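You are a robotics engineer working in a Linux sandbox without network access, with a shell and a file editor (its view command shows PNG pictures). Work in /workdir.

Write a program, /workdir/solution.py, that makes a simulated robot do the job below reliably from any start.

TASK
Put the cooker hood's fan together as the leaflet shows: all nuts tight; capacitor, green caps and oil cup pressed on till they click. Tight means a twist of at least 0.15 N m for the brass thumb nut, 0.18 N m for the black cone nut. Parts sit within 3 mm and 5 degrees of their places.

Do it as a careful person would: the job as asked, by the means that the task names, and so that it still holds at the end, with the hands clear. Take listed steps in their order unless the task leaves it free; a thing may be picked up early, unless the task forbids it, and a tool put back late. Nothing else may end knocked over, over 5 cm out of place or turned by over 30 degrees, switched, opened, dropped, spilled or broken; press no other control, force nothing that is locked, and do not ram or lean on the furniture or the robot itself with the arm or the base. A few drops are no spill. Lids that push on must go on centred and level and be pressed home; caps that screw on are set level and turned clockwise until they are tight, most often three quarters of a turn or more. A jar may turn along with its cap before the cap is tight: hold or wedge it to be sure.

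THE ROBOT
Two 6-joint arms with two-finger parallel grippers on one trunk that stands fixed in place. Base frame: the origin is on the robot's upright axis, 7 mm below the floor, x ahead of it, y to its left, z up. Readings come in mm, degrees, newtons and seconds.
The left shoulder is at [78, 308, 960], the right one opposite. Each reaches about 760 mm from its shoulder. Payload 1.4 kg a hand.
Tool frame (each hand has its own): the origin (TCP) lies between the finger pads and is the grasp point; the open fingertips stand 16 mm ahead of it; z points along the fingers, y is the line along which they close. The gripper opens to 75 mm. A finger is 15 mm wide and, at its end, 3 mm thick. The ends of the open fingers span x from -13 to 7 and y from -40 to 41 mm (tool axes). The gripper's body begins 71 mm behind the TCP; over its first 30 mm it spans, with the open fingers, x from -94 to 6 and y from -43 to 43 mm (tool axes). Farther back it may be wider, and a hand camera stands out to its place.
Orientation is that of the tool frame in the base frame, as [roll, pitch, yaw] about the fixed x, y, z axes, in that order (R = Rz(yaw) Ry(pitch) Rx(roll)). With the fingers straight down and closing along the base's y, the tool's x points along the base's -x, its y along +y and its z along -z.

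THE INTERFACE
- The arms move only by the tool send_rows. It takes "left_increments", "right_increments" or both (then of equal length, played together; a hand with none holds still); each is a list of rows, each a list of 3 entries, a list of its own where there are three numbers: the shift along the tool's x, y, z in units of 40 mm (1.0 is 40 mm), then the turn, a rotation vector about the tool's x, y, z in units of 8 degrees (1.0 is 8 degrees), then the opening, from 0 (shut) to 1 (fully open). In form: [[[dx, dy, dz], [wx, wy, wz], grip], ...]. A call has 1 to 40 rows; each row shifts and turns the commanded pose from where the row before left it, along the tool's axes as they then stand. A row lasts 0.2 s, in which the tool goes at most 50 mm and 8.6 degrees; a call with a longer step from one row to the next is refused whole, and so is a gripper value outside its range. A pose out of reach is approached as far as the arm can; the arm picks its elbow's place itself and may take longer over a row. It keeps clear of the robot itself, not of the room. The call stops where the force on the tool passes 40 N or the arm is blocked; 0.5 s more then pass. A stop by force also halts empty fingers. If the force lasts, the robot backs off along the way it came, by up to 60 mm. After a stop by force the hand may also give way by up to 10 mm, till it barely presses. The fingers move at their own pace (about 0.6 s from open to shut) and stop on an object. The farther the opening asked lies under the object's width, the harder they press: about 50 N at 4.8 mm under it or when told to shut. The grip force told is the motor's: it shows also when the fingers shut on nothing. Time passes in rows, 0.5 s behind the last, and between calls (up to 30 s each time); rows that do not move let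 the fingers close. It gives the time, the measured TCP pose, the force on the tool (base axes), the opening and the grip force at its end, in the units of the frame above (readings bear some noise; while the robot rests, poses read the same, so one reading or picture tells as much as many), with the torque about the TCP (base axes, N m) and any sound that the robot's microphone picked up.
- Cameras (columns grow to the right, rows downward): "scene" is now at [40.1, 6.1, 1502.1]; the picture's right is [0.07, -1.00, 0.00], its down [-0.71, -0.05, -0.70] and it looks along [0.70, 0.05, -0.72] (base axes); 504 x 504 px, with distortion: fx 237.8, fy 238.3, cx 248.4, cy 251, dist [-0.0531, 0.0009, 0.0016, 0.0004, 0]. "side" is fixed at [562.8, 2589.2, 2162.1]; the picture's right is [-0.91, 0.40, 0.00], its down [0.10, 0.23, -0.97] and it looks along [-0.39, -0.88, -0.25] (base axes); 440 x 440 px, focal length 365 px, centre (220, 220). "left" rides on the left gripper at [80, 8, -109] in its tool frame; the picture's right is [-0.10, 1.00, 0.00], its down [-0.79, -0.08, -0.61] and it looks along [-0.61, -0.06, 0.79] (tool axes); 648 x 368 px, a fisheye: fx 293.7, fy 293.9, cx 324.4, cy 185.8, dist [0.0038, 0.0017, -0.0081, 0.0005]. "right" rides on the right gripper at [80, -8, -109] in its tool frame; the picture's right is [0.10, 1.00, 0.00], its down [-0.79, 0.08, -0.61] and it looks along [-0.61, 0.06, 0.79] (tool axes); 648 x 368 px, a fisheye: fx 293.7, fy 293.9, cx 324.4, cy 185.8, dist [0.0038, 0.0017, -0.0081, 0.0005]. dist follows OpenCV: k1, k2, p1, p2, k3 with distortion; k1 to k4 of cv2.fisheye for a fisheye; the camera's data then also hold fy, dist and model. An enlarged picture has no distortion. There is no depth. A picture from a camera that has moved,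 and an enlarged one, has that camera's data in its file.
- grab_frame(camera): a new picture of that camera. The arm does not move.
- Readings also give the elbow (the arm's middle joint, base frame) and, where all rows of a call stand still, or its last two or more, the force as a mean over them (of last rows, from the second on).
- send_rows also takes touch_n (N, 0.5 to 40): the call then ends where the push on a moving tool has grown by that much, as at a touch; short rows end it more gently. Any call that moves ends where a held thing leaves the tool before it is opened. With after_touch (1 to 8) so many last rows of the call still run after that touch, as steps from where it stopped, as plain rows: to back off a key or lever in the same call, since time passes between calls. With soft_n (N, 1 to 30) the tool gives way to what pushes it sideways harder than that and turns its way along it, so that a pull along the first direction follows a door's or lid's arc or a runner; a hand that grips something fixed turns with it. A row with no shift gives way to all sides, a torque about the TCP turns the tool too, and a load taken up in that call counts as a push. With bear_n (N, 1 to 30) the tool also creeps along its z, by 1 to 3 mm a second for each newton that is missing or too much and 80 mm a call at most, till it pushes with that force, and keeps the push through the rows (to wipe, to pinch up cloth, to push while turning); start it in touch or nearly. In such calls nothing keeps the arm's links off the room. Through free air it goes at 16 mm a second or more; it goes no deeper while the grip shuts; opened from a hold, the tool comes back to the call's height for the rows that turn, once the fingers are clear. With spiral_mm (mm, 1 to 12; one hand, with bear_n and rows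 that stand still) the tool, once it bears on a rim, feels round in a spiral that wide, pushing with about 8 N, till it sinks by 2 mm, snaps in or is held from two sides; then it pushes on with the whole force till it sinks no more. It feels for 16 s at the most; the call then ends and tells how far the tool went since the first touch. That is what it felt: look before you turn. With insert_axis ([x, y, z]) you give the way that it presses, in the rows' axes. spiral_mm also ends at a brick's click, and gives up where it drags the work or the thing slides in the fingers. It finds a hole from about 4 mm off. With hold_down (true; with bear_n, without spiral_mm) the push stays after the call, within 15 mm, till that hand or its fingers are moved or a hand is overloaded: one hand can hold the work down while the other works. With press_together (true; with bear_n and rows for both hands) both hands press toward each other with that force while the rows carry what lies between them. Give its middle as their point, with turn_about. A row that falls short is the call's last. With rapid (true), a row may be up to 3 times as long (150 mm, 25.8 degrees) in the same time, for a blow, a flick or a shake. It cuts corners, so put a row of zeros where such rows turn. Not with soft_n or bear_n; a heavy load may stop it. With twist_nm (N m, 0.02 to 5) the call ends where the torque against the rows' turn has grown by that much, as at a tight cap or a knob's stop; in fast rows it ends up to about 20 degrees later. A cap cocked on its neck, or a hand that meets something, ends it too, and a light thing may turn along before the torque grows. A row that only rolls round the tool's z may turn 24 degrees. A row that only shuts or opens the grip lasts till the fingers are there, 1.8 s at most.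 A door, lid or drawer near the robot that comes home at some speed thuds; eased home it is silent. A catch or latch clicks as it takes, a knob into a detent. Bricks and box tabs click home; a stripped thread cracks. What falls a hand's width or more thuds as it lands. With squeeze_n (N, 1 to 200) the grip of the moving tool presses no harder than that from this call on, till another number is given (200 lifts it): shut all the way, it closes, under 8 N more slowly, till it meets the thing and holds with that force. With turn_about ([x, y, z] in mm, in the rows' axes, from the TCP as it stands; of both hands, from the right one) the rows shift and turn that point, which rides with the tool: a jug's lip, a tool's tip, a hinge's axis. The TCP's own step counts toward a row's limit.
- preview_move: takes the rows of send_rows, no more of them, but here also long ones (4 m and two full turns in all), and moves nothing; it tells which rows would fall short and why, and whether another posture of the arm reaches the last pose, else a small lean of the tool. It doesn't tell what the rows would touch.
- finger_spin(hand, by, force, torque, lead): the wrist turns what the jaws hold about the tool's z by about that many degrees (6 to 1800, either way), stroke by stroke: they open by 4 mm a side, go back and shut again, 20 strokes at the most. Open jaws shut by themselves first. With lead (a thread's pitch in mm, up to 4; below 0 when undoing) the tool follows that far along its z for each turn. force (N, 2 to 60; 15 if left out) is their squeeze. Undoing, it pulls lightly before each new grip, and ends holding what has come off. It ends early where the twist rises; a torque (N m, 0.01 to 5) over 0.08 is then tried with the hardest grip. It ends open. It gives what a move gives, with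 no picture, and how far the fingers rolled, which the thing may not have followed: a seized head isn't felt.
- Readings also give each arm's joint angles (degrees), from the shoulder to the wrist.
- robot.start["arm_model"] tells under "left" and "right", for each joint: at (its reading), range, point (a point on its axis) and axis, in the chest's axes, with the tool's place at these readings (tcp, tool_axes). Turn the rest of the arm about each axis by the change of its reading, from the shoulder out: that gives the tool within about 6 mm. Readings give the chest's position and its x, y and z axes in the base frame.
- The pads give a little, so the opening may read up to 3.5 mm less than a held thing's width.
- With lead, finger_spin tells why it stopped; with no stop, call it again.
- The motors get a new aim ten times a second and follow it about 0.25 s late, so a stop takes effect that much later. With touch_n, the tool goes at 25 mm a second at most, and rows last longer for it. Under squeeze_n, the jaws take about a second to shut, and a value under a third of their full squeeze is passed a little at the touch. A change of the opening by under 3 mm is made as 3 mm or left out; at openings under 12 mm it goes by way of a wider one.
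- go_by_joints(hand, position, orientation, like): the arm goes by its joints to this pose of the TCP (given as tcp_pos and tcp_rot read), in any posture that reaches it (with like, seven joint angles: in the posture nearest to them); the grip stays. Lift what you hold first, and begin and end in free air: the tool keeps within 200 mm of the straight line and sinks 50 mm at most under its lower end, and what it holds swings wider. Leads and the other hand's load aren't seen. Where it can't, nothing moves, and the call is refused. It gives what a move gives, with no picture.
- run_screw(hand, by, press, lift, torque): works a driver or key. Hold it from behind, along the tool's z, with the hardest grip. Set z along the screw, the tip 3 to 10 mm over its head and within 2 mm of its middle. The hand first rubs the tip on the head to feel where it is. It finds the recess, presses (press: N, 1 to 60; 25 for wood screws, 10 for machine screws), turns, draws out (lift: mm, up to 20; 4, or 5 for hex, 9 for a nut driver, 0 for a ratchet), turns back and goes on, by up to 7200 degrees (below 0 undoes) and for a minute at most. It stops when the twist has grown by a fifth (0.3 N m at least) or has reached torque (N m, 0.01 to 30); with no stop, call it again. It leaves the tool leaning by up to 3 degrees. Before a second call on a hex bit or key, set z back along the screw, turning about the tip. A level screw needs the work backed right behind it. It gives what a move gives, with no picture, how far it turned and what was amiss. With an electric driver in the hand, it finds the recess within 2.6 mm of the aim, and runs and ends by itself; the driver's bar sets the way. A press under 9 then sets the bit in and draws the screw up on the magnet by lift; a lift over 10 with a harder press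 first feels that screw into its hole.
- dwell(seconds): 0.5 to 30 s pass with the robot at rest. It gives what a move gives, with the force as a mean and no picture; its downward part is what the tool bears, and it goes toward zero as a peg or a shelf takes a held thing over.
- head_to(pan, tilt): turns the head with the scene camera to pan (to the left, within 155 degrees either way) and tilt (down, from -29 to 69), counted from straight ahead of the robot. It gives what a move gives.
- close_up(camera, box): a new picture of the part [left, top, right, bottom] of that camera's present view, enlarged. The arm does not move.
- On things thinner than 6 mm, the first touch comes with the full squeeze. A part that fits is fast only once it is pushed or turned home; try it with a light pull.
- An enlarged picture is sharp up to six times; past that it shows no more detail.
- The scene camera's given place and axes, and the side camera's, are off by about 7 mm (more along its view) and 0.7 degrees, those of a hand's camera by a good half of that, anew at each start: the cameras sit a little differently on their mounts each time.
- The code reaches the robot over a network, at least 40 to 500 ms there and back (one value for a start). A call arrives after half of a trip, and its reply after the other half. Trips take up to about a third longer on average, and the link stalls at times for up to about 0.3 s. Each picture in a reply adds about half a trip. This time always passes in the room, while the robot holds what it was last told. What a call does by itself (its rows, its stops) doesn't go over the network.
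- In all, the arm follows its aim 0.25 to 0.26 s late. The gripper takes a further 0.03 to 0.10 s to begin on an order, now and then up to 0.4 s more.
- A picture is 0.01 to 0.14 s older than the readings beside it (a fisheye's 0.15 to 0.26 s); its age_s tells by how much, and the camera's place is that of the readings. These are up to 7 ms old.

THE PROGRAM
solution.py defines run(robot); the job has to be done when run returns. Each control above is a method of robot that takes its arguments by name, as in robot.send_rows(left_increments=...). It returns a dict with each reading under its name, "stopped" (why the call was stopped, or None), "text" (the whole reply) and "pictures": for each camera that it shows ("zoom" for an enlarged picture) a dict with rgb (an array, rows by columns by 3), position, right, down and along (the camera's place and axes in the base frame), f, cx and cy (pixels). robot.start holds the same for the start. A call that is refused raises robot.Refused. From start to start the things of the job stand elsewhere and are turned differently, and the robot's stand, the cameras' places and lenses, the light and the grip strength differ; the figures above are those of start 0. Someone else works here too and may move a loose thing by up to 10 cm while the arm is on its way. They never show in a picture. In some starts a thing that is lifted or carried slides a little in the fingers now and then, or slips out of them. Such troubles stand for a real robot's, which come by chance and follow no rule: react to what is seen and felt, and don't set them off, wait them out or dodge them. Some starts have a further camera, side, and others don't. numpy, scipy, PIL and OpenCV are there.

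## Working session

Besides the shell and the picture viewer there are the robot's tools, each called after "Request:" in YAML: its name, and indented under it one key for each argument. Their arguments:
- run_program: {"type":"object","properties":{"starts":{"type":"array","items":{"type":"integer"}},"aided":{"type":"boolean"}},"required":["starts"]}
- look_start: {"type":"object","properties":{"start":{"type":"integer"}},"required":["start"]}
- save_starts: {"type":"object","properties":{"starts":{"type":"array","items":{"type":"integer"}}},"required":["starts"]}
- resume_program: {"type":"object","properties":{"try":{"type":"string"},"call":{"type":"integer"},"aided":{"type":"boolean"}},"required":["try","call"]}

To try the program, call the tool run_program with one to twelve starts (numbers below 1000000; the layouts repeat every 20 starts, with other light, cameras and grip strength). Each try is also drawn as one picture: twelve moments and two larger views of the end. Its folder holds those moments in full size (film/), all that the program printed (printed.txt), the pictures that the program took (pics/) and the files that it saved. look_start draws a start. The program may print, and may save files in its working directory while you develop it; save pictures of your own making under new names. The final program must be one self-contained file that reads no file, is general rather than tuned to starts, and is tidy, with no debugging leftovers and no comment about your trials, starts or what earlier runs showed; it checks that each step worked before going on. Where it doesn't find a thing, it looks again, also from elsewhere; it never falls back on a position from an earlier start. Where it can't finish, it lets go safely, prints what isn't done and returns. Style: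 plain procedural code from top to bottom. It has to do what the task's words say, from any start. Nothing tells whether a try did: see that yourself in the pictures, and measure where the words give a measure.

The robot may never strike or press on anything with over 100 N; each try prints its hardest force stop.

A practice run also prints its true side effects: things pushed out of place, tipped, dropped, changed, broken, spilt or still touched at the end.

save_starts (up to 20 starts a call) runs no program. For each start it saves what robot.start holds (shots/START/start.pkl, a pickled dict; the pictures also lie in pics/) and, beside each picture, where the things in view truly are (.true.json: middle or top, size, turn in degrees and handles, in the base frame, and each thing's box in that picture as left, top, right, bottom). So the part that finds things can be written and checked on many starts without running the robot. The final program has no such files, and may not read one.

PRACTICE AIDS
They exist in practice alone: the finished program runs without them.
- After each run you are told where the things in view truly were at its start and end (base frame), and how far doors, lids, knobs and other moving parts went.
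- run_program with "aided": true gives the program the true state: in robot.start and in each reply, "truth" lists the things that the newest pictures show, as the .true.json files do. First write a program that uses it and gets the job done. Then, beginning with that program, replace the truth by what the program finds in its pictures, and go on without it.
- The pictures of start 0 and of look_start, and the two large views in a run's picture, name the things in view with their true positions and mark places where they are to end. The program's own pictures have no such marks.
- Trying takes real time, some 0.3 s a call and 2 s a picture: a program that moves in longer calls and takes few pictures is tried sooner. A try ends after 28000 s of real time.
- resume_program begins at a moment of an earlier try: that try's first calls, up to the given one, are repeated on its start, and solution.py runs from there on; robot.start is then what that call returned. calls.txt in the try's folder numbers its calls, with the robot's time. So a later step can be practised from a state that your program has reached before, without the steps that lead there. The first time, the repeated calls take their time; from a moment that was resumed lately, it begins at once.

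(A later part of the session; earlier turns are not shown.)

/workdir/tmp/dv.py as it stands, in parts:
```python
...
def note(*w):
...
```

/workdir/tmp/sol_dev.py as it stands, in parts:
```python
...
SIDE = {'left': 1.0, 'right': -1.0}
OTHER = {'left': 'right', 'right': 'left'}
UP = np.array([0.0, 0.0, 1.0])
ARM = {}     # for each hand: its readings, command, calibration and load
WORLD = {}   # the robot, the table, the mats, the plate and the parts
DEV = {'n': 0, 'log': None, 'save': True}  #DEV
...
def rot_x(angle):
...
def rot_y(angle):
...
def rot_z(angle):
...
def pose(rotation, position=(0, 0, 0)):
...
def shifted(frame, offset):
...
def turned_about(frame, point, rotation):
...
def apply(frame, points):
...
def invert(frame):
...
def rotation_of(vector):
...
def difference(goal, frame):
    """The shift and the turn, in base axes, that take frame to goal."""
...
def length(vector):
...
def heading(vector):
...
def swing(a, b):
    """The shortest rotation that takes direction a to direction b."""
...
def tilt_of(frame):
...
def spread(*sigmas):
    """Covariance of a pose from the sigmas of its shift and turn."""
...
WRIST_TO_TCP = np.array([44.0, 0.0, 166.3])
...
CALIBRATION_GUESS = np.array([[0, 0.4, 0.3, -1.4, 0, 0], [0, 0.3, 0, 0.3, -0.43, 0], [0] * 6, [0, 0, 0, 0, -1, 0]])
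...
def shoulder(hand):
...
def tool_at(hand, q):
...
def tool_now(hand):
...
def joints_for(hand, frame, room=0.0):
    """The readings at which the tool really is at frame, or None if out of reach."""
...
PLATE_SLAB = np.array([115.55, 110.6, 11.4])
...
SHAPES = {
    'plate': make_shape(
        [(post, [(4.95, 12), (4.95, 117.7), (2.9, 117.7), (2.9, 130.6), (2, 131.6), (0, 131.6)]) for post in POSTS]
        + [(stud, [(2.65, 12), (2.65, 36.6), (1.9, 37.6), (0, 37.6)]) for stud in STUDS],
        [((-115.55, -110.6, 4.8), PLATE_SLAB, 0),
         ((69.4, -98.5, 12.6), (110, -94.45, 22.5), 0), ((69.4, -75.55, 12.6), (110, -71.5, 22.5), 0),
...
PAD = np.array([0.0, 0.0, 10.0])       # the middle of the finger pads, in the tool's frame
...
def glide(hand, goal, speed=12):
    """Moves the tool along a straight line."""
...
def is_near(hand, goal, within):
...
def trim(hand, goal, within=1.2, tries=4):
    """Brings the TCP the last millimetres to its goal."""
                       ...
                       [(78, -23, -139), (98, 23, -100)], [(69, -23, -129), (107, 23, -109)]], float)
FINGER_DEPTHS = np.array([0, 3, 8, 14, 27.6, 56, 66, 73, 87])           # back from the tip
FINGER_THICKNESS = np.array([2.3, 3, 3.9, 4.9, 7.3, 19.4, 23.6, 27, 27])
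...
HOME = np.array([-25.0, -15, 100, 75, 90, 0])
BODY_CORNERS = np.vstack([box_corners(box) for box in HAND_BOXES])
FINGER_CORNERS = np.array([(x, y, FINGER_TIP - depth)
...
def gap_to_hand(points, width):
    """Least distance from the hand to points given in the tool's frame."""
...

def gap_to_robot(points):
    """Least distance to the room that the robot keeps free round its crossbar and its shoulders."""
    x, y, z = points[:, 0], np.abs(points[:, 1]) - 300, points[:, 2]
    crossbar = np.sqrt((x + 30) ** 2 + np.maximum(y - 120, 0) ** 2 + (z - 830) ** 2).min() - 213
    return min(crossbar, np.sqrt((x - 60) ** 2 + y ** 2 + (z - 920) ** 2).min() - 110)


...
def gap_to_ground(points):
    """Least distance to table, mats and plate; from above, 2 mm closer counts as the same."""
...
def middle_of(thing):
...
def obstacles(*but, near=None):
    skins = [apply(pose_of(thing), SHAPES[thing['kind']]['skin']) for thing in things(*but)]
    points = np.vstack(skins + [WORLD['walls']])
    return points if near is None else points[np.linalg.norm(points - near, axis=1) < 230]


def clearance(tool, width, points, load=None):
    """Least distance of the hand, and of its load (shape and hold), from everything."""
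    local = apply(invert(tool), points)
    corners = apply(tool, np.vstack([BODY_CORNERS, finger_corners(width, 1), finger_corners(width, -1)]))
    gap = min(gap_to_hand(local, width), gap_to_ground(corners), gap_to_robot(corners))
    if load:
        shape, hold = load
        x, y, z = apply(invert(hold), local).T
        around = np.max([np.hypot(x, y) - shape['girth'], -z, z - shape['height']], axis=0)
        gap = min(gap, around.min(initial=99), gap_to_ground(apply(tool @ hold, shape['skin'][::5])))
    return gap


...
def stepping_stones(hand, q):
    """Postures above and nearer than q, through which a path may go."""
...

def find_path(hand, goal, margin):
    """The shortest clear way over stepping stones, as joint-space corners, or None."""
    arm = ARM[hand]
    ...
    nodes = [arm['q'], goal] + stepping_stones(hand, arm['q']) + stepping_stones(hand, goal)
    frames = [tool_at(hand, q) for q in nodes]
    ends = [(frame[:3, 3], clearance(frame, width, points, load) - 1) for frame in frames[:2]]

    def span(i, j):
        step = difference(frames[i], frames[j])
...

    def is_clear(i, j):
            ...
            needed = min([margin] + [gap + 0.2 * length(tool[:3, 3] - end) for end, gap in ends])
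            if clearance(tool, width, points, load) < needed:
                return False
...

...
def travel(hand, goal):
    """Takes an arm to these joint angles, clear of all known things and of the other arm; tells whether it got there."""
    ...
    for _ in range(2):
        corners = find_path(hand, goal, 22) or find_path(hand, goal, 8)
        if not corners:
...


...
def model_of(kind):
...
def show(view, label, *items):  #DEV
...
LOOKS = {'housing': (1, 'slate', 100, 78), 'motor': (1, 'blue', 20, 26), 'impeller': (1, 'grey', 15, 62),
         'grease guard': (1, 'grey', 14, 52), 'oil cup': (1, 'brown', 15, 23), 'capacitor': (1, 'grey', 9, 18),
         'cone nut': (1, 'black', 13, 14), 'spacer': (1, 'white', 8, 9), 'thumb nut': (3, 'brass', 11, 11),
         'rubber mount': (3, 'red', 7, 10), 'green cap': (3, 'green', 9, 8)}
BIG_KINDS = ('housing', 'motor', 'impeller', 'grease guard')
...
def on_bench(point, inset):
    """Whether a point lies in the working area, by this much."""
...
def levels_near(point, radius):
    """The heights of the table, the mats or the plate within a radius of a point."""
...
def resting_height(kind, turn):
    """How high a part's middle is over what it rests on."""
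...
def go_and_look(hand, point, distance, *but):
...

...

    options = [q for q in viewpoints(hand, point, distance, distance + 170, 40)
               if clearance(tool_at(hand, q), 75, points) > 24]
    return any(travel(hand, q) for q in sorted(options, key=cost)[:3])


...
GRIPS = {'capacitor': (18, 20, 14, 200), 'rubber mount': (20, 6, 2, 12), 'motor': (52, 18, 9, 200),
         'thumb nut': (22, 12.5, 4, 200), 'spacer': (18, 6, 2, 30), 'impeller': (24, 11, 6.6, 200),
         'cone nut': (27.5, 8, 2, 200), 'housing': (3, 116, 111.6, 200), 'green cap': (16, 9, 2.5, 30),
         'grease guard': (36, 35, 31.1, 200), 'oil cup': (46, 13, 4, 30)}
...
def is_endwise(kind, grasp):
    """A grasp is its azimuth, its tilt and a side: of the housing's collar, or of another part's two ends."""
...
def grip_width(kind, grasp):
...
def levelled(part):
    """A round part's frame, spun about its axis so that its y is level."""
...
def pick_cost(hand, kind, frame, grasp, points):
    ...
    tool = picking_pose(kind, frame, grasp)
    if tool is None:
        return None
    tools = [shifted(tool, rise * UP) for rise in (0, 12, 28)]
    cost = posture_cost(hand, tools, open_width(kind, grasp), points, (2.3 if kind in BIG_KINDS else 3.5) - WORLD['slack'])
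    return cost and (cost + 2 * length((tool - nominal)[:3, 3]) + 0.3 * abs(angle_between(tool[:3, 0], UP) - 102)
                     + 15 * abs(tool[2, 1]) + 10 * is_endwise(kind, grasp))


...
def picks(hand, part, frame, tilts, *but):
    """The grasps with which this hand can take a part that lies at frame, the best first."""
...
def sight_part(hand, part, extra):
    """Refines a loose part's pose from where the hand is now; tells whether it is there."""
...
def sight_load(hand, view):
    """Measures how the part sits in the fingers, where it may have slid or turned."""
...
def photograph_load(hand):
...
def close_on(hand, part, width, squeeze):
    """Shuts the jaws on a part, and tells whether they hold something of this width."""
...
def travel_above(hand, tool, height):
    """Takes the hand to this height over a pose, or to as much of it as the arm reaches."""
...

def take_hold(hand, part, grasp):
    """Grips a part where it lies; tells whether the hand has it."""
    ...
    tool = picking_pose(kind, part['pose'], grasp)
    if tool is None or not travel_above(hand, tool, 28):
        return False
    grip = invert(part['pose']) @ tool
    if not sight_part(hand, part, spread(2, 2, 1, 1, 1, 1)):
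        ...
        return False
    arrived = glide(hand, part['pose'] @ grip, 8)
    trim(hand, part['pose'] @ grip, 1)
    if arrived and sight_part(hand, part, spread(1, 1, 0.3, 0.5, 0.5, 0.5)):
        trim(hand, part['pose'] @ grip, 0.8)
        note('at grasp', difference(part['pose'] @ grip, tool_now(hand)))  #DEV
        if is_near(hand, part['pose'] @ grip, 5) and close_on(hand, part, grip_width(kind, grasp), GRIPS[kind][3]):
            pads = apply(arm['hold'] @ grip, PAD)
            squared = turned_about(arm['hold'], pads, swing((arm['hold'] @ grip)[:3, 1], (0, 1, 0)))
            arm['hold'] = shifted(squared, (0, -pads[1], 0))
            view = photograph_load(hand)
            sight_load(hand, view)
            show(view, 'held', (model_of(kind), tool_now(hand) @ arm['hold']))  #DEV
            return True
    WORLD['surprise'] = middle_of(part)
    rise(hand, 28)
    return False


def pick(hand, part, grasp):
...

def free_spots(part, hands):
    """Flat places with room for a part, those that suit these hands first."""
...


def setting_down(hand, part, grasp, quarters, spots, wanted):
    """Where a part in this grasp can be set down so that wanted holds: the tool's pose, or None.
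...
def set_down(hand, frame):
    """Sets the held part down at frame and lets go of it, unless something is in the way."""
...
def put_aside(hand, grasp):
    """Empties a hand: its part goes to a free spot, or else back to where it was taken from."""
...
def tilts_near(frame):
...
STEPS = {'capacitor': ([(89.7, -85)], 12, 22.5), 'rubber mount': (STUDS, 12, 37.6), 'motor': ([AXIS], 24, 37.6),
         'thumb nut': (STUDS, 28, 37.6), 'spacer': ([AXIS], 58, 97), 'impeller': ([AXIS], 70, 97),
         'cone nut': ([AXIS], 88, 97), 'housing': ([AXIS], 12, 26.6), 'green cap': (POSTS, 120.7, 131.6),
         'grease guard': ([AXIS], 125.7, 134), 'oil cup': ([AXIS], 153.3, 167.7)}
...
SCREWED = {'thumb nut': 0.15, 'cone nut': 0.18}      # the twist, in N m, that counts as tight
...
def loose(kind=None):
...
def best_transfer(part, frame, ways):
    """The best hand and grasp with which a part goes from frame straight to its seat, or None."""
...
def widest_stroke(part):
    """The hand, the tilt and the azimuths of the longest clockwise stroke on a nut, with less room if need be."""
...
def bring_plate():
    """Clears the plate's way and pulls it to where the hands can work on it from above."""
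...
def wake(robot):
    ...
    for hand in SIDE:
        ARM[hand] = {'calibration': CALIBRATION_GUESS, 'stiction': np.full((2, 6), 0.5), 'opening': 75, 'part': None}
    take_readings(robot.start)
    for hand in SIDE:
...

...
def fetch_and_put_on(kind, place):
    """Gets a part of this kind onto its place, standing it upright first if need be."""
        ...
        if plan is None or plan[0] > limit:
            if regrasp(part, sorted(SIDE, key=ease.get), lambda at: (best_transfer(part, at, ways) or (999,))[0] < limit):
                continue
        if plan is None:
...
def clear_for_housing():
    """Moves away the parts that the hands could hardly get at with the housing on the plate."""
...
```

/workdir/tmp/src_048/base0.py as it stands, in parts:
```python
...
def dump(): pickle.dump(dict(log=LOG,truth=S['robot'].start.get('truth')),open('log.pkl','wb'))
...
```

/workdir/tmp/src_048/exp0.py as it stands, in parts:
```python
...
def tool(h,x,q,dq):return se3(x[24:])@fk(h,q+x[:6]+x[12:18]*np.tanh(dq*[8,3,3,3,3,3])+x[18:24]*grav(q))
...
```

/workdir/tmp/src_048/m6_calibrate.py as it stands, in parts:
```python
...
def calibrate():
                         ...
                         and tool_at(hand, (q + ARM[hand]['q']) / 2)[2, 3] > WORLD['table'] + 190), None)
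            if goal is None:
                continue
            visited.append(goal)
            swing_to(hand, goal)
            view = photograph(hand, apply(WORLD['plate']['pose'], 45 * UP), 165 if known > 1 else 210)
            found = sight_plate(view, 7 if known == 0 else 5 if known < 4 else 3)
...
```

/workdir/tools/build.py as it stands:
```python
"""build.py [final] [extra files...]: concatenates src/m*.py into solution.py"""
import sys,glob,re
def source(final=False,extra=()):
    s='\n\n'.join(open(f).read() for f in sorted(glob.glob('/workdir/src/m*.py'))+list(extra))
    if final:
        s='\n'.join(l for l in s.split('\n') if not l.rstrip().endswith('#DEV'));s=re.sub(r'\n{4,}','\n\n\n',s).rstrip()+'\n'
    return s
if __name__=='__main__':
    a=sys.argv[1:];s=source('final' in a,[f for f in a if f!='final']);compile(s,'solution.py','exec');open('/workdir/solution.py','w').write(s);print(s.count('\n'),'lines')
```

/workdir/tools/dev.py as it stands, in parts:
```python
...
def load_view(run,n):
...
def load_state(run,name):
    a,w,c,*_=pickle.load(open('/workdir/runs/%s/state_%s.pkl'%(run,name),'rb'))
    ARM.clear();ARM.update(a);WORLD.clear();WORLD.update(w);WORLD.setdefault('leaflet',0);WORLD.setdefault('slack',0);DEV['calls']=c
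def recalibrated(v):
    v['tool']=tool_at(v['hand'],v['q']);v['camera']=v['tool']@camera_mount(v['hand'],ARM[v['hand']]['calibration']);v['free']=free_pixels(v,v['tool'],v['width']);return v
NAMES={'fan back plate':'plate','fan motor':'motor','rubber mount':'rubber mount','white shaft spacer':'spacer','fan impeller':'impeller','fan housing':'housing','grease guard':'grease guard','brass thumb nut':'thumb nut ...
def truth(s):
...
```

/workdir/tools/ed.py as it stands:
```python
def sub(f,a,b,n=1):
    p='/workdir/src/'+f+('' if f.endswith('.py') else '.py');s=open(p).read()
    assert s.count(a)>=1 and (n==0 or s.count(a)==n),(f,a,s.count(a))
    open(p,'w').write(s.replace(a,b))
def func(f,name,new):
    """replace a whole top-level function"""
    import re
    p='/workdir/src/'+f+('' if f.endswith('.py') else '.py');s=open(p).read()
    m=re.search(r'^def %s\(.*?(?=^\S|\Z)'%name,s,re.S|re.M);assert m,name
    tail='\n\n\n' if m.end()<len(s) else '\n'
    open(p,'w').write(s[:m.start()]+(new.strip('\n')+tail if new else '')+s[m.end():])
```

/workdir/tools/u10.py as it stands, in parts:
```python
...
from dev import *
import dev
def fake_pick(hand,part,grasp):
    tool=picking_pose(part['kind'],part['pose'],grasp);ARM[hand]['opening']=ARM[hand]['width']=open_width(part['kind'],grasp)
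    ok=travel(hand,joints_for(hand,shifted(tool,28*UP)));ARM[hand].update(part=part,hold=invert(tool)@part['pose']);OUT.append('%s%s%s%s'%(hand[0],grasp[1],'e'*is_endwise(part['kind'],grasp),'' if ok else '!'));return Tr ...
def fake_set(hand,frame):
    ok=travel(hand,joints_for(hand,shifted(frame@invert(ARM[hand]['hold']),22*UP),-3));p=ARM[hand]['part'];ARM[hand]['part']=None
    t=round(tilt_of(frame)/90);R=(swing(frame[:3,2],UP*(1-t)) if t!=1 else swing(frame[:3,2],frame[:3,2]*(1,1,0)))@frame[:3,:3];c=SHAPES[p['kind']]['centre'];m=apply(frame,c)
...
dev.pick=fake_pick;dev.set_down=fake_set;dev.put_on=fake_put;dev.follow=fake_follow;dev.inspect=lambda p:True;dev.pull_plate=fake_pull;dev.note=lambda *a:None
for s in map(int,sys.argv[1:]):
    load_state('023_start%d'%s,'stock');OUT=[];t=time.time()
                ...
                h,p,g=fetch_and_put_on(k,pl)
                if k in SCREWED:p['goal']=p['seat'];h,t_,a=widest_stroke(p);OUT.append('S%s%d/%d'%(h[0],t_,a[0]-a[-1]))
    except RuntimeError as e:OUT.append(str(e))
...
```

View /workdir/tmp/m.jpg

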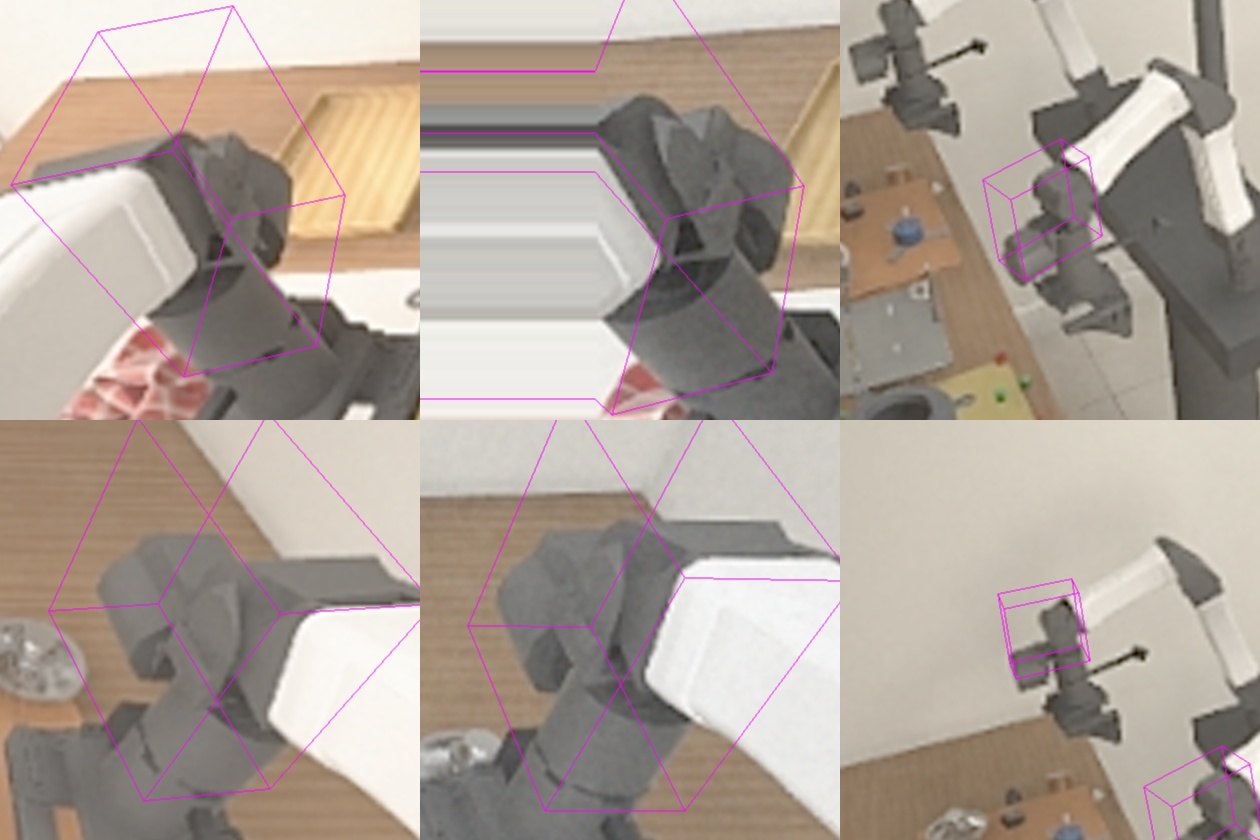

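```bash
cd /workdir/tools; grep -n "clearance(" ../src/m*.py | cut -c1-170; cat > /tmp/e.py <<'EOF'
from ed import *
sub('m4_paths',"FINGER_DEPTHS =","WRIST_BOX = np.array([(-35, -33, -32), (92, 33, 105)], float)       # outward, sideways and up from the wrist\nFINGER_DEPTHS =")
sub('m4_paths',"def gap_to_robot(",'''def gap_to_wrist(hand, tool, points):
    """Least distance from the wrist's motors, one of which stands out away from the shoulder."""
    wrist = apply(tool, -WRIST_TO_TCP)
    slew = rot_z(heading(wrist - shoulder(hand)))
    x, _, z = -tool[:3, 2] @ slew
    local = (points[points[:, 2] > wrist[2] - 120] - wrist) @ slew @ rot_y(math.degrees(math.atan2(x, z)))
    return np.maximum(WRIST_BOX[0] - local, local - WRIST_BOX[1]).max(axis=1).min(initial=99)


def gap_to_robot(''')
sub('m4_paths',"def clearance(tool,","def clearance(hand, tool,")
sub('m4_paths',"min(gap_to_hand(local, width), gap_to_ground(corners)","min(gap_to_hand(local, width), gap_to_wrist(hand, tool, points), gap_to_ground(corners)")
sub('m4_paths',"axis=1) < 230]","axis=1) < 270]")
sub('m7_find',"clearance(tool_at","clearance(hand, tool_at")
sub('m8_handle',"clearance(tool,","clearance(hand, tool,")
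sub('m4_paths',"clearance(frame,","clearance(hand, frame,")
sub('m4_paths',"if clearance(tool,","if clearance(hand, tool,")
sub('m4_paths',"def find_path(hand, goal, margin):\n    \"\"\"The shortest clear way over stepping stones, as joint-space corners, or None.\"\"\"",
 "def find_path(hand, goal, margin, scatter=0):\n    \"\"\"The shortest clear way over stepping stones and so many random postures, as joint-space corners, or None.\"\"\"")
sub('m4_paths',"""    frames = [tool_at(hand, q) for q in nodes]
""","""    for end, size in itertools.product(nodes[:2], np.linspace(10, 90, scatter)):
        step = WORLD['random'].normal((0, 0, 1, 0, 0, 0), (0.6, 0.6, 0.5, 0.3, 0.3, 0.4)) * size
        q = joints_for(hand, shifted(tool_at(hand, end) @ pose(rotation_of(step[3:])), step[:3]))
        if q is not None and clearance(hand, tool_at(hand, q), width, points, load) > margin:
            nodes.append(q)
    frames = [tool_at(hand, q) for q in nodes]
""")
sub('m4_paths',"find_path(hand, goal, 22) or find_path(hand, goal, 8)","next(filter(None, (find_path(hand, goal, *effort) for effort in PATH_EFFORTS)), None)")
sub('m4_paths',"BODY_CORNERS =","PATH_EFFORTS = ((22, 0), (8, 0), (8, 50), (4, 120))      # margins, and numbers of random postures\nBODY_CORNERS =")
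sub('m4_paths',"margin, scatter=0):","margin, scatter):")
sub('m4_paths',"""    if goal is None:
        return False
    if goal is not HOME and np.abs(ARM[OTHER[hand]]['q'] - HOME).max() > 10:
        travel(OTHER[hand], HOME)
""","""    if goal is None or not (goal is HOME or go_home(OTHER[hand])):
        return False
""")
func('m4_paths','park','''
def go_home(hand):
    return np.abs(ARM[hand]['q'] - HOME).max() < 10 or travel(hand, HOME)


def park():
    for hand in SIDE:
        go_home(hand)
''')
EOF
PYTHONPATH=.:$PYTHONPATH python3 /tmp/e.py; cat ../src/m6_calibrate.py
```

```text
../src/m4_paths.py:81:def clearance(tool, width, points, load=None):
../src/m4_paths.py:120:    ends = [(frame[:3, 3], clearance(frame, width, points, load) - 1) for frame in frames[:2]]
../src/m4_paths.py:130:            if clearance(tool, width, points, load) < needed:
../src/m7_find.py:247:               if clearance(tool_at(hand, q), 75, points) > 24]
../src/m8_handle.py:53:    if min(clearance(tool, width, points) for tool in tools) < least:
# -------------------------------------------- finding the plate, calibrating

GRID_STEP = 2.0
GRID = np.stack(np.meshgrid(np.arange(80, 900, GRID_STEP), np.arange(-760, 900, GRID_STEP), indexing='ij'), axis=-1)


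def from_above(view, image, height):
    """An image that lies over this view, laid out on the grid at a height."""
    scale = len(image) / len(view['rgb'])
    lens = np.diag([view['focal'] * scale, view['focal'] * scale, 1])
    lens[:2, 2] = (view['centre'] + 0.5) * scale - 0.5
    plane = np.array([[0, GRID_STEP, GRID[0, 0, 0]], [GRID_STEP, 0, GRID[0, 0, 1]], [0, 0, height], [0, 0, 1]])
    warp = lens @ invert(view['camera'])[:3] @ plane
    rows, columns = GRID.shape[:2]
    ahead = np.arange(rows)[:, None] * warp[2, 1] > -warp[2, 2] - np.arange(columns) * warp[2, 0]
    return ahead * cv2.warpPerspective(image.astype(np.float32), warp, (columns, rows),
                                       flags=cv2.INTER_LINEAR | cv2.WARP_INVERSE_MAP)


def disc(radius):
    return cv2.getStructuringElement(cv2.MORPH_ELLIPSE, (2 * radius + 1, 2 * radius + 1))


def spot_plate(view):
    """Tries the plate's shape on each grey square of the picture."""
    eye = view['camera'][:3, 3]
    height = shoulder(view['hand'])[2] - 210
    grey = (from_above(view, likeness(view, 'grey'), height) > 0.25).astype(np.uint8)
    grey = cv2.morphologyEx(cv2.morphologyEx(grey, cv2.MORPH_CLOSE, disc(3)), cv2.MORPH_OPEN, disc(10))
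    model, doubt, guesses = model_of('plate'), spread(15, 15, 15, 5, 5, 5), []
    for contour in cv2.findContours(grey, cv2.RETR_EXTERNAL, cv2.CHAIN_APPROX_SIMPLE)[0]:
        (column, row), sides, angle = cv2.minAreaRect(contour)
        if not 150 < GRID_STEP * min(sides) <= GRID_STEP * max(sides) < 330:
            continue
        middle = np.r_[GRID[0, 0] + GRID_STEP * np.array([row, column]), height]
        for yaw, skew, scale in itertools.product((0, 90, 180, 270), (-3, 0, 3), (0.9, 0.95, 1, 1.05, 1.1)):
            guess = pose(rot_z(yaw + skew - angle), eye + (middle - eye) * scale - PLATE_SLAB[2] * UP)
            guesses.append(align(view, model, guess, doubt))
    guesses.sort(key=lambda guess: -guess[1])
    fits = [fit(view, model, guess, doubt, start=guess, widths=(10, 7, 5, 4, 3, 2, 1.4, 1)) for guess, _ in guesses[:6]]
    return max(fits, key=lambda found: found['score'], default={'score': 0.0})


def sight_plate(view, sway):
    """Fits the plate freely, from a camera whose roll is unsure by sway degrees."""
    model, expected, camera = model_of('plate'), WORLD['plate']['pose'], view['camera']
    doubt = spread(*[6 * sway] * 3, 4, 4, 4)
    guesses = [align(view, model, shifted(turned_about(expected, camera[:3, 3], rotation_of(camera[:3, 2] * roll)),
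                                          camera[:3, 2] * depth), doubt)
               for roll in np.arange(1 - sway, sway, 2) for depth in np.arange(2 - sway, sway, 3) * 4]
    guesses.sort(key=lambda guess: -guess[1])
    fits = [fit(view, model, guess, spread(20, 20, 20, 5, 5, 5), start=guess, widths=(8, 5, 3.5, 2.5, 1.5, 1)[first:])
            for guess, _ in guesses[:3] for first in (0, 3)]
    return max(fits, key=lambda found: found['score'])


def adjust_calibration(sights):
    """Solves for both arms' errors and the plate's place from all sights of the plate."""
    hands = list(SIDE)
    plate, middle = WORLD['plate']['pose'], pose(np.eye(3), SHAPES['plate']['centre'])
    values = np.r_[np.ravel([ARM[hand]['calibration'] for hand in hands]), plate[:3, 3], heading(plate[:3, 0])]
    guess = np.r_[np.ravel([CALIBRATION_GUESS] * 2), values[48:]]
    trust = np.diag(1 / np.square(np.r_[np.ravel([CALIBRATION_SIGMA] * 2), [500] * 4]))

    def miss(values, hand, q, seen):
        calibration = values[:48].reshape(2, 4, 6)[hands.index(hand)]
        camera = true_tool(hand, calibration, q) @ camera_mount(hand, calibration)
        error = difference(camera @ seen @ middle, pose(rot_z(values[51]), values[48:51]) @ middle)
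        return error / (0.4, 0.4, 0.4, 0.09, 0.09, 0.09)

    for turn in range(4):
        firmness, pull = trust.copy(), trust @ (guess - values)
        for sight in sights:
            error = miss(values, *sight)
            used = np.r_[24 * hands.index(sight[0]) + np.arange(24), 48:52]
            slopes = np.zeros((6, 52))
            slopes[:, used] = np.array([miss(values + step, *sight) - error for step in 0.05 * np.eye(52)[used]]).T * 20
            weight = 1 / (1 + error @ error / 30) if turn > 1 else 1
            firmness += weight * slopes.T @ slopes
            pull -= weight * slopes.T @ error
        values = values + np.linalg.solve(firmness, pull)
    DEV['cal'] = np.array([length(miss(values, *sight)) for sight in sights]), np.sqrt(np.linalg.inv(firmness).diagonal())[[12, 13, 14, 36, 37, 38]]  #DEV
    for hand, calibration in zip(hands, values[:48].reshape(2, 4, 6)):
        ARM[hand]['calibration'] = calibration
    WORLD['plate']['pose'] = pose(rot_z(values[51]), values[48:51])
    WORLD['table'] = values[50]


def swing_to(hand, q):
    """A move high over the table, for when nothing is known of what stands on it."""
    follow(hand, paced(hand, [ARM[hand]['q'], np.array(q, float)], 42))


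def first_sight_of_plate():
    for slew, wrist, hand in itertools.product((30, 8, 52, -15), (68, 55, 82), SIDE):
        swing_to(OTHER[hand], HOME)
        swing_to(hand, [slew, -15, 100, wrist, 90, 0])
        view = take_view(hand, FISHEYE_CENTRE, 184)
        found = spot_plate(view)
        note('spot plate', hand, view['n'], found['score'])  #DEV
        if found['score'] > 0.55:
            show(view, 'first', (model_of('plate'), found['pose']))  #DEV
            WORLD['plate']['pose'] = found['pose']
            return hand, view['q'], invert(view['camera']) @ found['pose']
    raise RuntimeError('the back plate was not found')


def is_lofty(hand, q):
    """Whether the hand stays over the tallest part, short of the leaflet and away from the other hand."""
    corners = apply(tool_at(hand, q), np.vstack([BODY_CORNERS, (0, 0, FINGER_TIP)]))
    return (corners[:, 2].min() > WORLD['table'] + 175 and corners[:, 0].max() < WORLD['plate']['pose'][0, 3] + 60
            and corners[:, 0].min() > 110 and -110 < (SIDE[hand] * corners[:, 1]).min()
            and np.abs(corners[:, 1]).max() < 540)


def calibrate():
    """Looks at the plate from many postures to learn where the hands and cameras really are."""
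    sights = [first_sight_of_plate()]
    adjust_calibration(sights)
    for hand in (sights[0][0], OTHER[sights[0][0]]):
        swing_to(OTHER[hand], HOME)
        visited = []
        for _ in range(18):
            known = sum(sight[0] == hand for sight in sights)
            if known == 11:
                break
            options = viewpoints(hand, apply(WORLD['plate']['pose'], 35 * UP), 290, 520, 120, 28 if known > 1 else 5)
            options.sort(key=lambda q: -min([length((q - old) * (2, 1, 1, 1, 1.3, 0.8)) for old in visited],
                                            default=-abs(q[5]) - abs(q[4] - 90)))
            goal = next((q for q in options if q[2] > 48 and is_lofty(hand, q)
                         and tool_at(hand, (q + ARM[hand]['q']) / 2)[2, 3] > WORLD['table'] + 190), None)
            if goal is None:
                continue
            visited.append(goal)
            swing_to(hand, goal)
            view = photograph(hand, apply(WORLD['plate']['pose'], 45 * UP), 165 if known > 1 else 210)
            found = sight_plate(view, 7 if known == 0 else 5 if known < 4 else 3)
            note('sight', hand, view['n'], found['score'], goal, difference(found['pose'], WORLD['plate']['pose']))  #DEV
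            show(view, 'sight %.2f' % found['score'], (model_of('plate'), found['pose']))  #DEV
            if found['score'] > 0.5:
                sights.append((hand, view['q'], invert(view['camera']) @ found['pose']))
                adjust_calibration(sights)
        if known < 6:
            raise RuntimeError('the %s arm could not be calibrated' % hand)
    DEV['sights'] = sights  #DEV
    note('calibrated', *DEV['cal'], '\n', ARM['left']['calibration'].ravel(), '\n', ARM['right']['calibration'].ravel(), WORLD['plate']['pose'][:3, 3])  #DEV
```

```bash
cd /workdir/tools; cat > /tmp/e.py <<'EOF'
from ed import *
func('m4_paths','park','''
def park():
    return all([go_home(hand) for hand in SIDE])
''')
sub('m7_find',"""        park()
        ends""","""        if not park():
            raise RuntimeError('an arm has no clear way back')
        ends""")
sub('m8_handle',"""    if tool is None:
        return None
    tools = [shifted(tool, rise * UP) for rise in (0, 12, 28)]
""","""    failures = sum(length(difference(nominal, failed)) < 25 for failed in ARM[hand]['failed grasps'])
    if tool is None or failures > 1:
        return None
    tools = [shifted(tool, rise * UP) for rise in (0, 12, 28)]
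""")
sub('m8_handle',"+ 10 * is_endwise(kind, grasp))","+ 10 * is_endwise(kind, grasp) + 25 * failures)")
sub('m8_handle',"""    if tool is None or not travel_above(hand, tool, 28):
        return False
    grip =""","""    if tool is None:
        return False
    if not travel_above(hand, tool, 28):
        arm['failed grasps'].append(tool)
        return False
    grip =""")
sub('m8_handle',"""    arrived = glide(hand, part['pose'] @ grip, 8)
    trim(hand, part['pose'] @ grip, 1)
    if arrived and sight_part(hand, part, spread(1, 1, 0.3, 0.5, 0.5, 0.5)):
        trim(hand, part['pose'] @ grip, 0.8)
        note('at grasp', difference(part['pose'] @ grip, tool_now(hand)))  #DEV
        if is_near(hand, part['pose'] @ grip, 5) and close_on(hand, part, grip_width(kind, grasp), GRIPS[kind][3]):
            pads = apply(arm['hold'] @ grip, PAD)
            squared = turned_about(arm['hold'], pads, swing((arm['hold'] @ grip)[:3, 1], (0, 1, 0)))
            arm['hold'] = shifted(squared, (0, -pads[1], 0))
            view = photograph_load(hand)
            sight_load(hand, view)
            show(view, 'held', (model_of(kind), tool_now(hand) @ arm['hold']))  #DEV
            return True
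    WORLD['surprise'] = middle_of(part)
""","""    if reach_for(hand, part, grip) and close_on(hand, part, grip_width(kind, grasp), GRIPS[kind][3]):
        pads = apply(arm['hold'] @ grip, PAD)
        squared = turned_about(arm['hold'], pads, swing((arm['hold'] @ grip)[:3, 1], (0, 1, 0)))
        arm['hold'] = shifted(squared, (0, -pads[1], 0))
        view = photograph_load(hand)
        sight_load(hand, view)
        show(view, 'held', (model_of(kind), tool_now(hand) @ arm['hold']))  #DEV
        return True
    arm['failed grasps'].append(tool)
    WORLD['surprise'] = middle_of(part)
""")
sub('m8_handle',"def take_hold(",'''def reach_for(hand, part, grip):
    """Lowers the open fingers round a part, guided by eye; tells whether they got there."""
    if not glide(hand, part['pose'] @ grip, 8):
        return False
    trim(hand, part['pose'] @ grip, 1)
    if not sight_part(hand, part, spread(1, 1, 0.3, 0.5, 0.5, 0.5)):
        return False
    trim(hand, part['pose'] @ grip, 0.8)
    note('at grasp', difference(part['pose'] @ grip, tool_now(hand)))  #DEV
    return is_near(hand, part['pose'] @ grip, 5)


def take_hold(''')
sub('m9_run',"""ARM[hand] = {'calibration': CALIBRATION_GUESS, 'stiction': np.full((2, 6), 0.5), 'opening': 75, 'part': None}""",
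"""ARM[hand] = {'calibration': CALIBRATION_GUESS, 'stiction': np.full((2, 6), 0.5), 'opening': 75,
                     'part': None, 'failed grasps': []}""")
func('m8_handle','free_spots','''
def free_spots(part, hands, central=False):
    """Flat places with room for a part, those that suit these hands first: beside the plate's lane, or in it."""
    shape = SHAPES[part['kind']]
    girth = shape['girth' if part['kind'] in BIG_KINDS else 'size']
    foot = min(girth, 81)
    points = obstacles(part)
    needed = np.where(points[:, 2] > WORLD['table'] + 55, girth, foot)
    spots = []
    for depth in np.arange(WORLD['edge'], WORLD['foot'][1], 25):
        for across in np.arange(WORLD['right'] - 125, WORLD['left'], 25):
            spot = apply(WORLD['bench'], (depth, across, 0))
            on_plate = np.abs(apply(invert(WORLD['plate']['pose']), spot)[:2]).max() < PLATE_SLAB[0]
            if (on_plate or abs(across) < 130 + girth) != central or not on_bench(spot, foot + 45):
                continue
            room, levels = (np.hypot(*(points - spot).T[:2]) - needed).min(), levels_near(spot, foot + 12)
            if room > 22 and len(levels) == 1:
                strain = sum(abs(length((spot - shoulder(hand))[:2]) - 370) for hand in hands)
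                spots.append((strain - 2 * min(room, 90), (*spot[:2], levels[0])))
    chosen = []
    for _, spot in sorted(spots):
        if all(math.dist(spot, other) > 45 for other in chosen):
            chosen.append(np.array(spot))
    return chosen[:14]
''')
func('m8_handle','regrasp','''
def regrasp(part, placers, wanted, briefly=False):
    """Takes a part and sets it down nearer to upright, or else where it is easier to get at.

    If it is to stay there only briefly, that may be on or near the plate, which both hands reach.
    """
    frame = part['pose'] = levelled(part)
    lying = round(tilt_of(frame) / 90)
    options = {hand: picks(hand, part, frame, tilts_near(frame)) for hand in SIDE}

    def can_be_turned_up(at):
        tilts = (48, 54, -48, -42) if tilt_of(at) < 135 else (144, 138, -138, -132)
        return any(picks(hand, part, at, tilts) for hand in placers)

    aims = [(0, wanted, False)] + [(0, wanted, True)] * briefly
    aims += [(turns, can_be_turned_up, False) for turns in range(1, lying + 1)]
    aims += [(lying, lambda at: length((at - frame)[:2, 3]) > 40, False)]
    for turns, suits, central in aims:
        for hand in sorted(SIDE, key=lambda hand: options[hand][:1] or [(999,)]):
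            spots = free_spots(part, {hand, placers[0]}, central) if options[hand] else []
            best = {grasp[1:]: (cost, grasp) for cost, grasp in reversed(options[hand])}
            for _, grasp in sorted(best.values()):
                target = setting_down(hand, part, grasp, turns if grasp[1] > 0 else -turns, spots, suits)
                if target is not None:
                    if pick(hand, part, grasp):
                        set_down(hand, target)
                        put_aside(hand, grasp)
                    return True
    note('NO REGRASP', part['kind'], {hand: len(options[hand]) for hand in SIDE})  #DEV
    return False
''')
sub('m9_run',"""            if regrasp(part, sorted(SIDE, key=ease.get), lambda at: (best_transfer(part, at, ways) or (999,))[0] < limit):
""","""            placers = sorted(SIDE, key=ease.get)
            if regrasp(part, placers, lambda at: (best_transfer(part, at, ways) or (999,))[0] < limit, plan is None):
""")
EOF
PYTHONPATH=.:$PYTHONPATH python3 /tmp/e.py
sed -i "s/WORLD.setdefault('leaflet',0);/WORLD.setdefault('leaflet',0);[x.setdefault('failed grasps',[]) for x in ARM.values()];/" dev.py ../tmp/dv.py
cat > u63.py <<'EOF'
from dev import *
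load_state('048_start174','9')
p=loose('cone nut')[0]; p['seat']=pose(np.eye(3),(-0.5,-0.5,95.8))
v=load_view('048_start174',281)
ARM['right'].update(q=v['q'],width=v['width'],opening=v['width'])
def tr(hand,goal):
    print(clearance(hand,tool_now(hand),ARM[hand]['width'],obstacles()),clearance(hand,tool_at(hand,goal),ARM[hand]['width'],obstacles()),len(stepping_stones(hand,ARM[hand]['q'])))
    for e in PATH_EFFORTS+PATH_EFFORTS[2:]*2:
        t=time.time(); r=find_path(hand,goal,*e); print(e,r and len(r),round(time.time()-t,1))
tr('right',HOME)
load_state('048_start173','6')
loose('thumb nut')[0]['pose'][:3,3]=(525,312,755)
ARM['left'].update(q=np.array([11.9,29.7,108.6,14.0,116.4,25.9]),width=30,opening=30)
tr('left',np.array([14.6,49.5,85.6,38.8,119.5,-93.2]))
EOF
python3 u63.py
```

```text
3.681476345600011 25.0 9
(22, 0) None 0.0
(8, 0) None 0.0
(8, 50) None 0.1
(4, 120) 3 0.2
(8, 50) None 0.1
(4, 120) 3 0.2
(8, 50) None 0.1
(4, 120) 3 0.2
36.96218574148724 5.974552897506783 9
(22, 0) None 0.6
(8, 0) None 0.7
(8, 50) 3 0.5
(4, 120) 3 0.7
(8, 50) 3 1.4
(4, 120) 3 0.5
(8, 50) 3 0.7
(4, 120) 3 0.3
```

```bash
cd /workdir/tools; cat > u64.py <<'EOF'
"""dry run of the planner on saved stock states, with random tumbles (SEED=n)"""
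from dev import *
import dev
exec(open('u10.py').read().split('import dev\n')[1].split('for s in map')[0].replace("ok=travel(hand,joints_for(hand,shifted(tool,28*UP)))","ok=travel_above(hand,tool,28)").replace("ok=travel(hand,joints_for(hand,shifted(frame@invert(ARM[hand]['hold']),22*UP),-3))","ok=travel_above(hand,frame@invert(ARM[hand]['hold']),22)"))
def tumble(p,rng):
    k=p['kind'];S=SHAPES[k];pts=obstacles(p)
    for _ in range(200):
        R=rot_z(rng.uniform(0,360))@rot_x(0 if k in BIG_KINDS+('oil cup',) else 90 if k=='capacitor' else rng.choice([0,90,90,180*(k!='cone nut')]))
        m=middle_of(p)+rot_z(rng.uniform(0,360))[:,0]*rng.uniform(30,100);L=levels_near(m,min(S['girth'],81))
        if len(L)>1 or L[0]>WORLD['table']+11 or not on_bench(m,min(S['girth'],81)+5):continue
        m[2]=L[0]+resting_height(k,R);f=pose(R,m-R@S['centre']);sk=apply(f,S['skin'])[::3]
        near=pts[np.linalg.norm(pts-m,axis=1)<S['size']+10]
        if len(near) and (np.linalg.norm(near[:,None]-sk,axis=2).min()<7):continue
        if any(length((middle_of(o)-m)[:2])<max(LOOKS[o['kind']][3],LOOKS[k][3]) for o in loose() if o is not p):continue
        p['pose']=f;return
for run in sys.argv[1:]:
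    load_state(run,'stock');OUT=[];t=time.time();WORLD['surprise']=None
    seed=int(os.environ.get('SEED',0));rng=np.random.default_rng(seed*1000+int(run[-3:]))
    if seed:
        for i in rng.choice(len(WORLD['parts']),5,replace=False):tumble(WORLD['parts'][i],rng)
    good=True
    try:
        bring_plate()
        for k,(places,_,_) in STEPS.items():
            OUT.append(k.split()[-1][:5].upper())
            if not loose(k):break
            for pl in places[:len(loose(k))]:
                if k=='housing':clear_for_housing()
                pickle.dump((ARM,WORLD,0,0),open('/workdir/runs/%s/state_dry%d.pkl'%(run,seed),'wb'))
                h,p,g=fetch_and_put_on(k,pl)
                if k in SCREWED:p['goal']=p['seat'];h,t_,a=widest_stroke(p);OUT.append('S%s%d/%d'%(h[0],t_,a[0]-a[-1]))
    except RuntimeError as e:OUT.append('FAIL '+str(e));good=False
    s=' '.join(OUT)
    print(run[-3:],WORLD['plate']['pose'][:2,3].round(),'%.0fs'%(time.time()-t),s[-330:] if not good or '!' in s or os.environ.get('V') else 'ok %d %s'%(s.count(' v'),[o for o in OUT if o[:2] in('Sl','Sr')]),flush=True)
EOF
(python3 u64.py $(ls ../runs | grep ^045_) > /tmp/a.txt 2>&1 &  python3 u64.py $(ls ../runs | grep ^048_) > /tmp/b.txt 2>&1; wait); cat /tmp/a.txt /tmp/b.txt
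```

```text
142 [456. 137.] 40s ok 3 ['Sl6/136', 'Sl18/112', 'Sr21/120', 'Sl15/216']
145 [404.  67.] 56s ok 6 ['Sr15/152', 'Sr18/200', 'Sl18/216', 'Sl15/216']
146 [403.  77.] 43s ok 2 ['Sl6/136', 'Sl18/128', 'Sr21/152', 'Sl15/216']
147 [464. -59.] 43s ok 4 ['Sr21/96', 'Sl18/120', 'Sr21/160', 'Sr15/216']
148 [440. 149.] 36s ok 3 ['Sl6/120', 'Sl21/112', 'Sl21/192', 'Sl15/208']
151 [487. -28.] 45s PULL l h32 t48 [-60.   5.] 1 CAPAC r102 v90 r60 v0 r12 ; MOUNT l30 ; l12 ; l24 ; MOTOR r18 ; NUT l30 ; Sr24/48 l12 ; Sl18/112 l30 ; Sr21/160 SPACE r18 ; IMPEL r30 ; NUT r18 ; Sr21/128 HOUSI l42 ; CAP l42 ; l24 ; FAIL the green cap could not be put on
152 [432. 158.] 41s ok 4 ['Sl15/120', 'Sl18/208', 'Sl21/168', 'Sl15/208']
153 [430. -45.] 84s ok 7 ['Sr15/104', 'Sl18/120', 'Sr21/160', 'Sr15/208']
155 [417. 180.] 45s ok 6 ['Sl6/136', 'Sl18/112', 'Sr24/104', 'Sl15/216']
156 [480. 108.] 12s PULL r h32 t48 [-121.   -8.] -5 CAPAC r-78 v90 r-78 v90 r-78 v90 r-78 v90 r-78 v90 r-78 v90 r-78 v90 r-78 v90 r-78 v90 r-78 v90 r-78 v90 r-78 v90 FAIL the capacitor could not be put on
157 [448. -35.] 44s ok 2 ['Sr18/96', 'Sl18/120', 'Sr21/160', 'Sr15/208']
158 [396. 244.] 39s ok 3 ['Sl6/136', 'Sl24/120', 'Sl21/88', 'Sl15/208']
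160 [451.  57.] 42s ok 4 ['Sl15/96', 'Sl18/120', 'Sr21/152', 'Sl15/216']
163 [410.  -9.] 52s ok 4 ['Sr15/104', 'Sl18/128', 'Sr21/160', 'Sl15/216']
164 [415. 186.] 42s ok 5 ['Sl6/136', 'Sl18/112', 'Sr24/104', 'Sl15/216']
165 [404.  65.] 57s ok 6 ['Sr15/152', 'Sr18/208', 'Sl18/216', 'Sl15/216']
166 [402.  81.] 46s ok 3 ['Sl6/136', 'Sl18/128', 'Sr21/152', 'Sl15/216']
167 [465. -60.] 42s ok 4 ['Sr21/96', 'Sl18/120', 'Sr21/160', 'Sr15/216']
171 [487. -28.] 46s PULL l h32 t48 [-60.   4.] 1 CAPAC r102 v90 r60 v0 r12 ; MOUNT l30 ; l12 ; l24 ; MOTOR r18 ; NUT l30 ; Sr24/48 l12 ; Sl18/112 l30 ; Sr21/160 SPACE r18 ; IMPEL r30 ; NUT r-138 v103 r54 ; Sr21/128 HOUSI l42 ; CAP l42 ; l24 ; FAIL the green cap could not be put on
173 [431. -45.] 51s ok 6 ['Sr15/104', 'Sl18/120', 'Sr21/160', 'Sr15/208']
174 [401. 188.] 48s ok 5 ['Sl6/136', 'Sl24/120', 'Sr24/128', 'Sl15/216']
175 [418. 182.] 46s ok 7 ['Sl6/136', 'Sl18/112', 'Sr24/104', 'Sl15/216']
176 [480. 107.] 36s ok 2 ['Sl15/96', 'Sl21/112', 'Sl21/192', 'Sl15/216']
179 [403. 182.] 41s ok 2 ['Sl6/136', 'Sl24/120', 'Sr21/128', 'Sl15/216']
```

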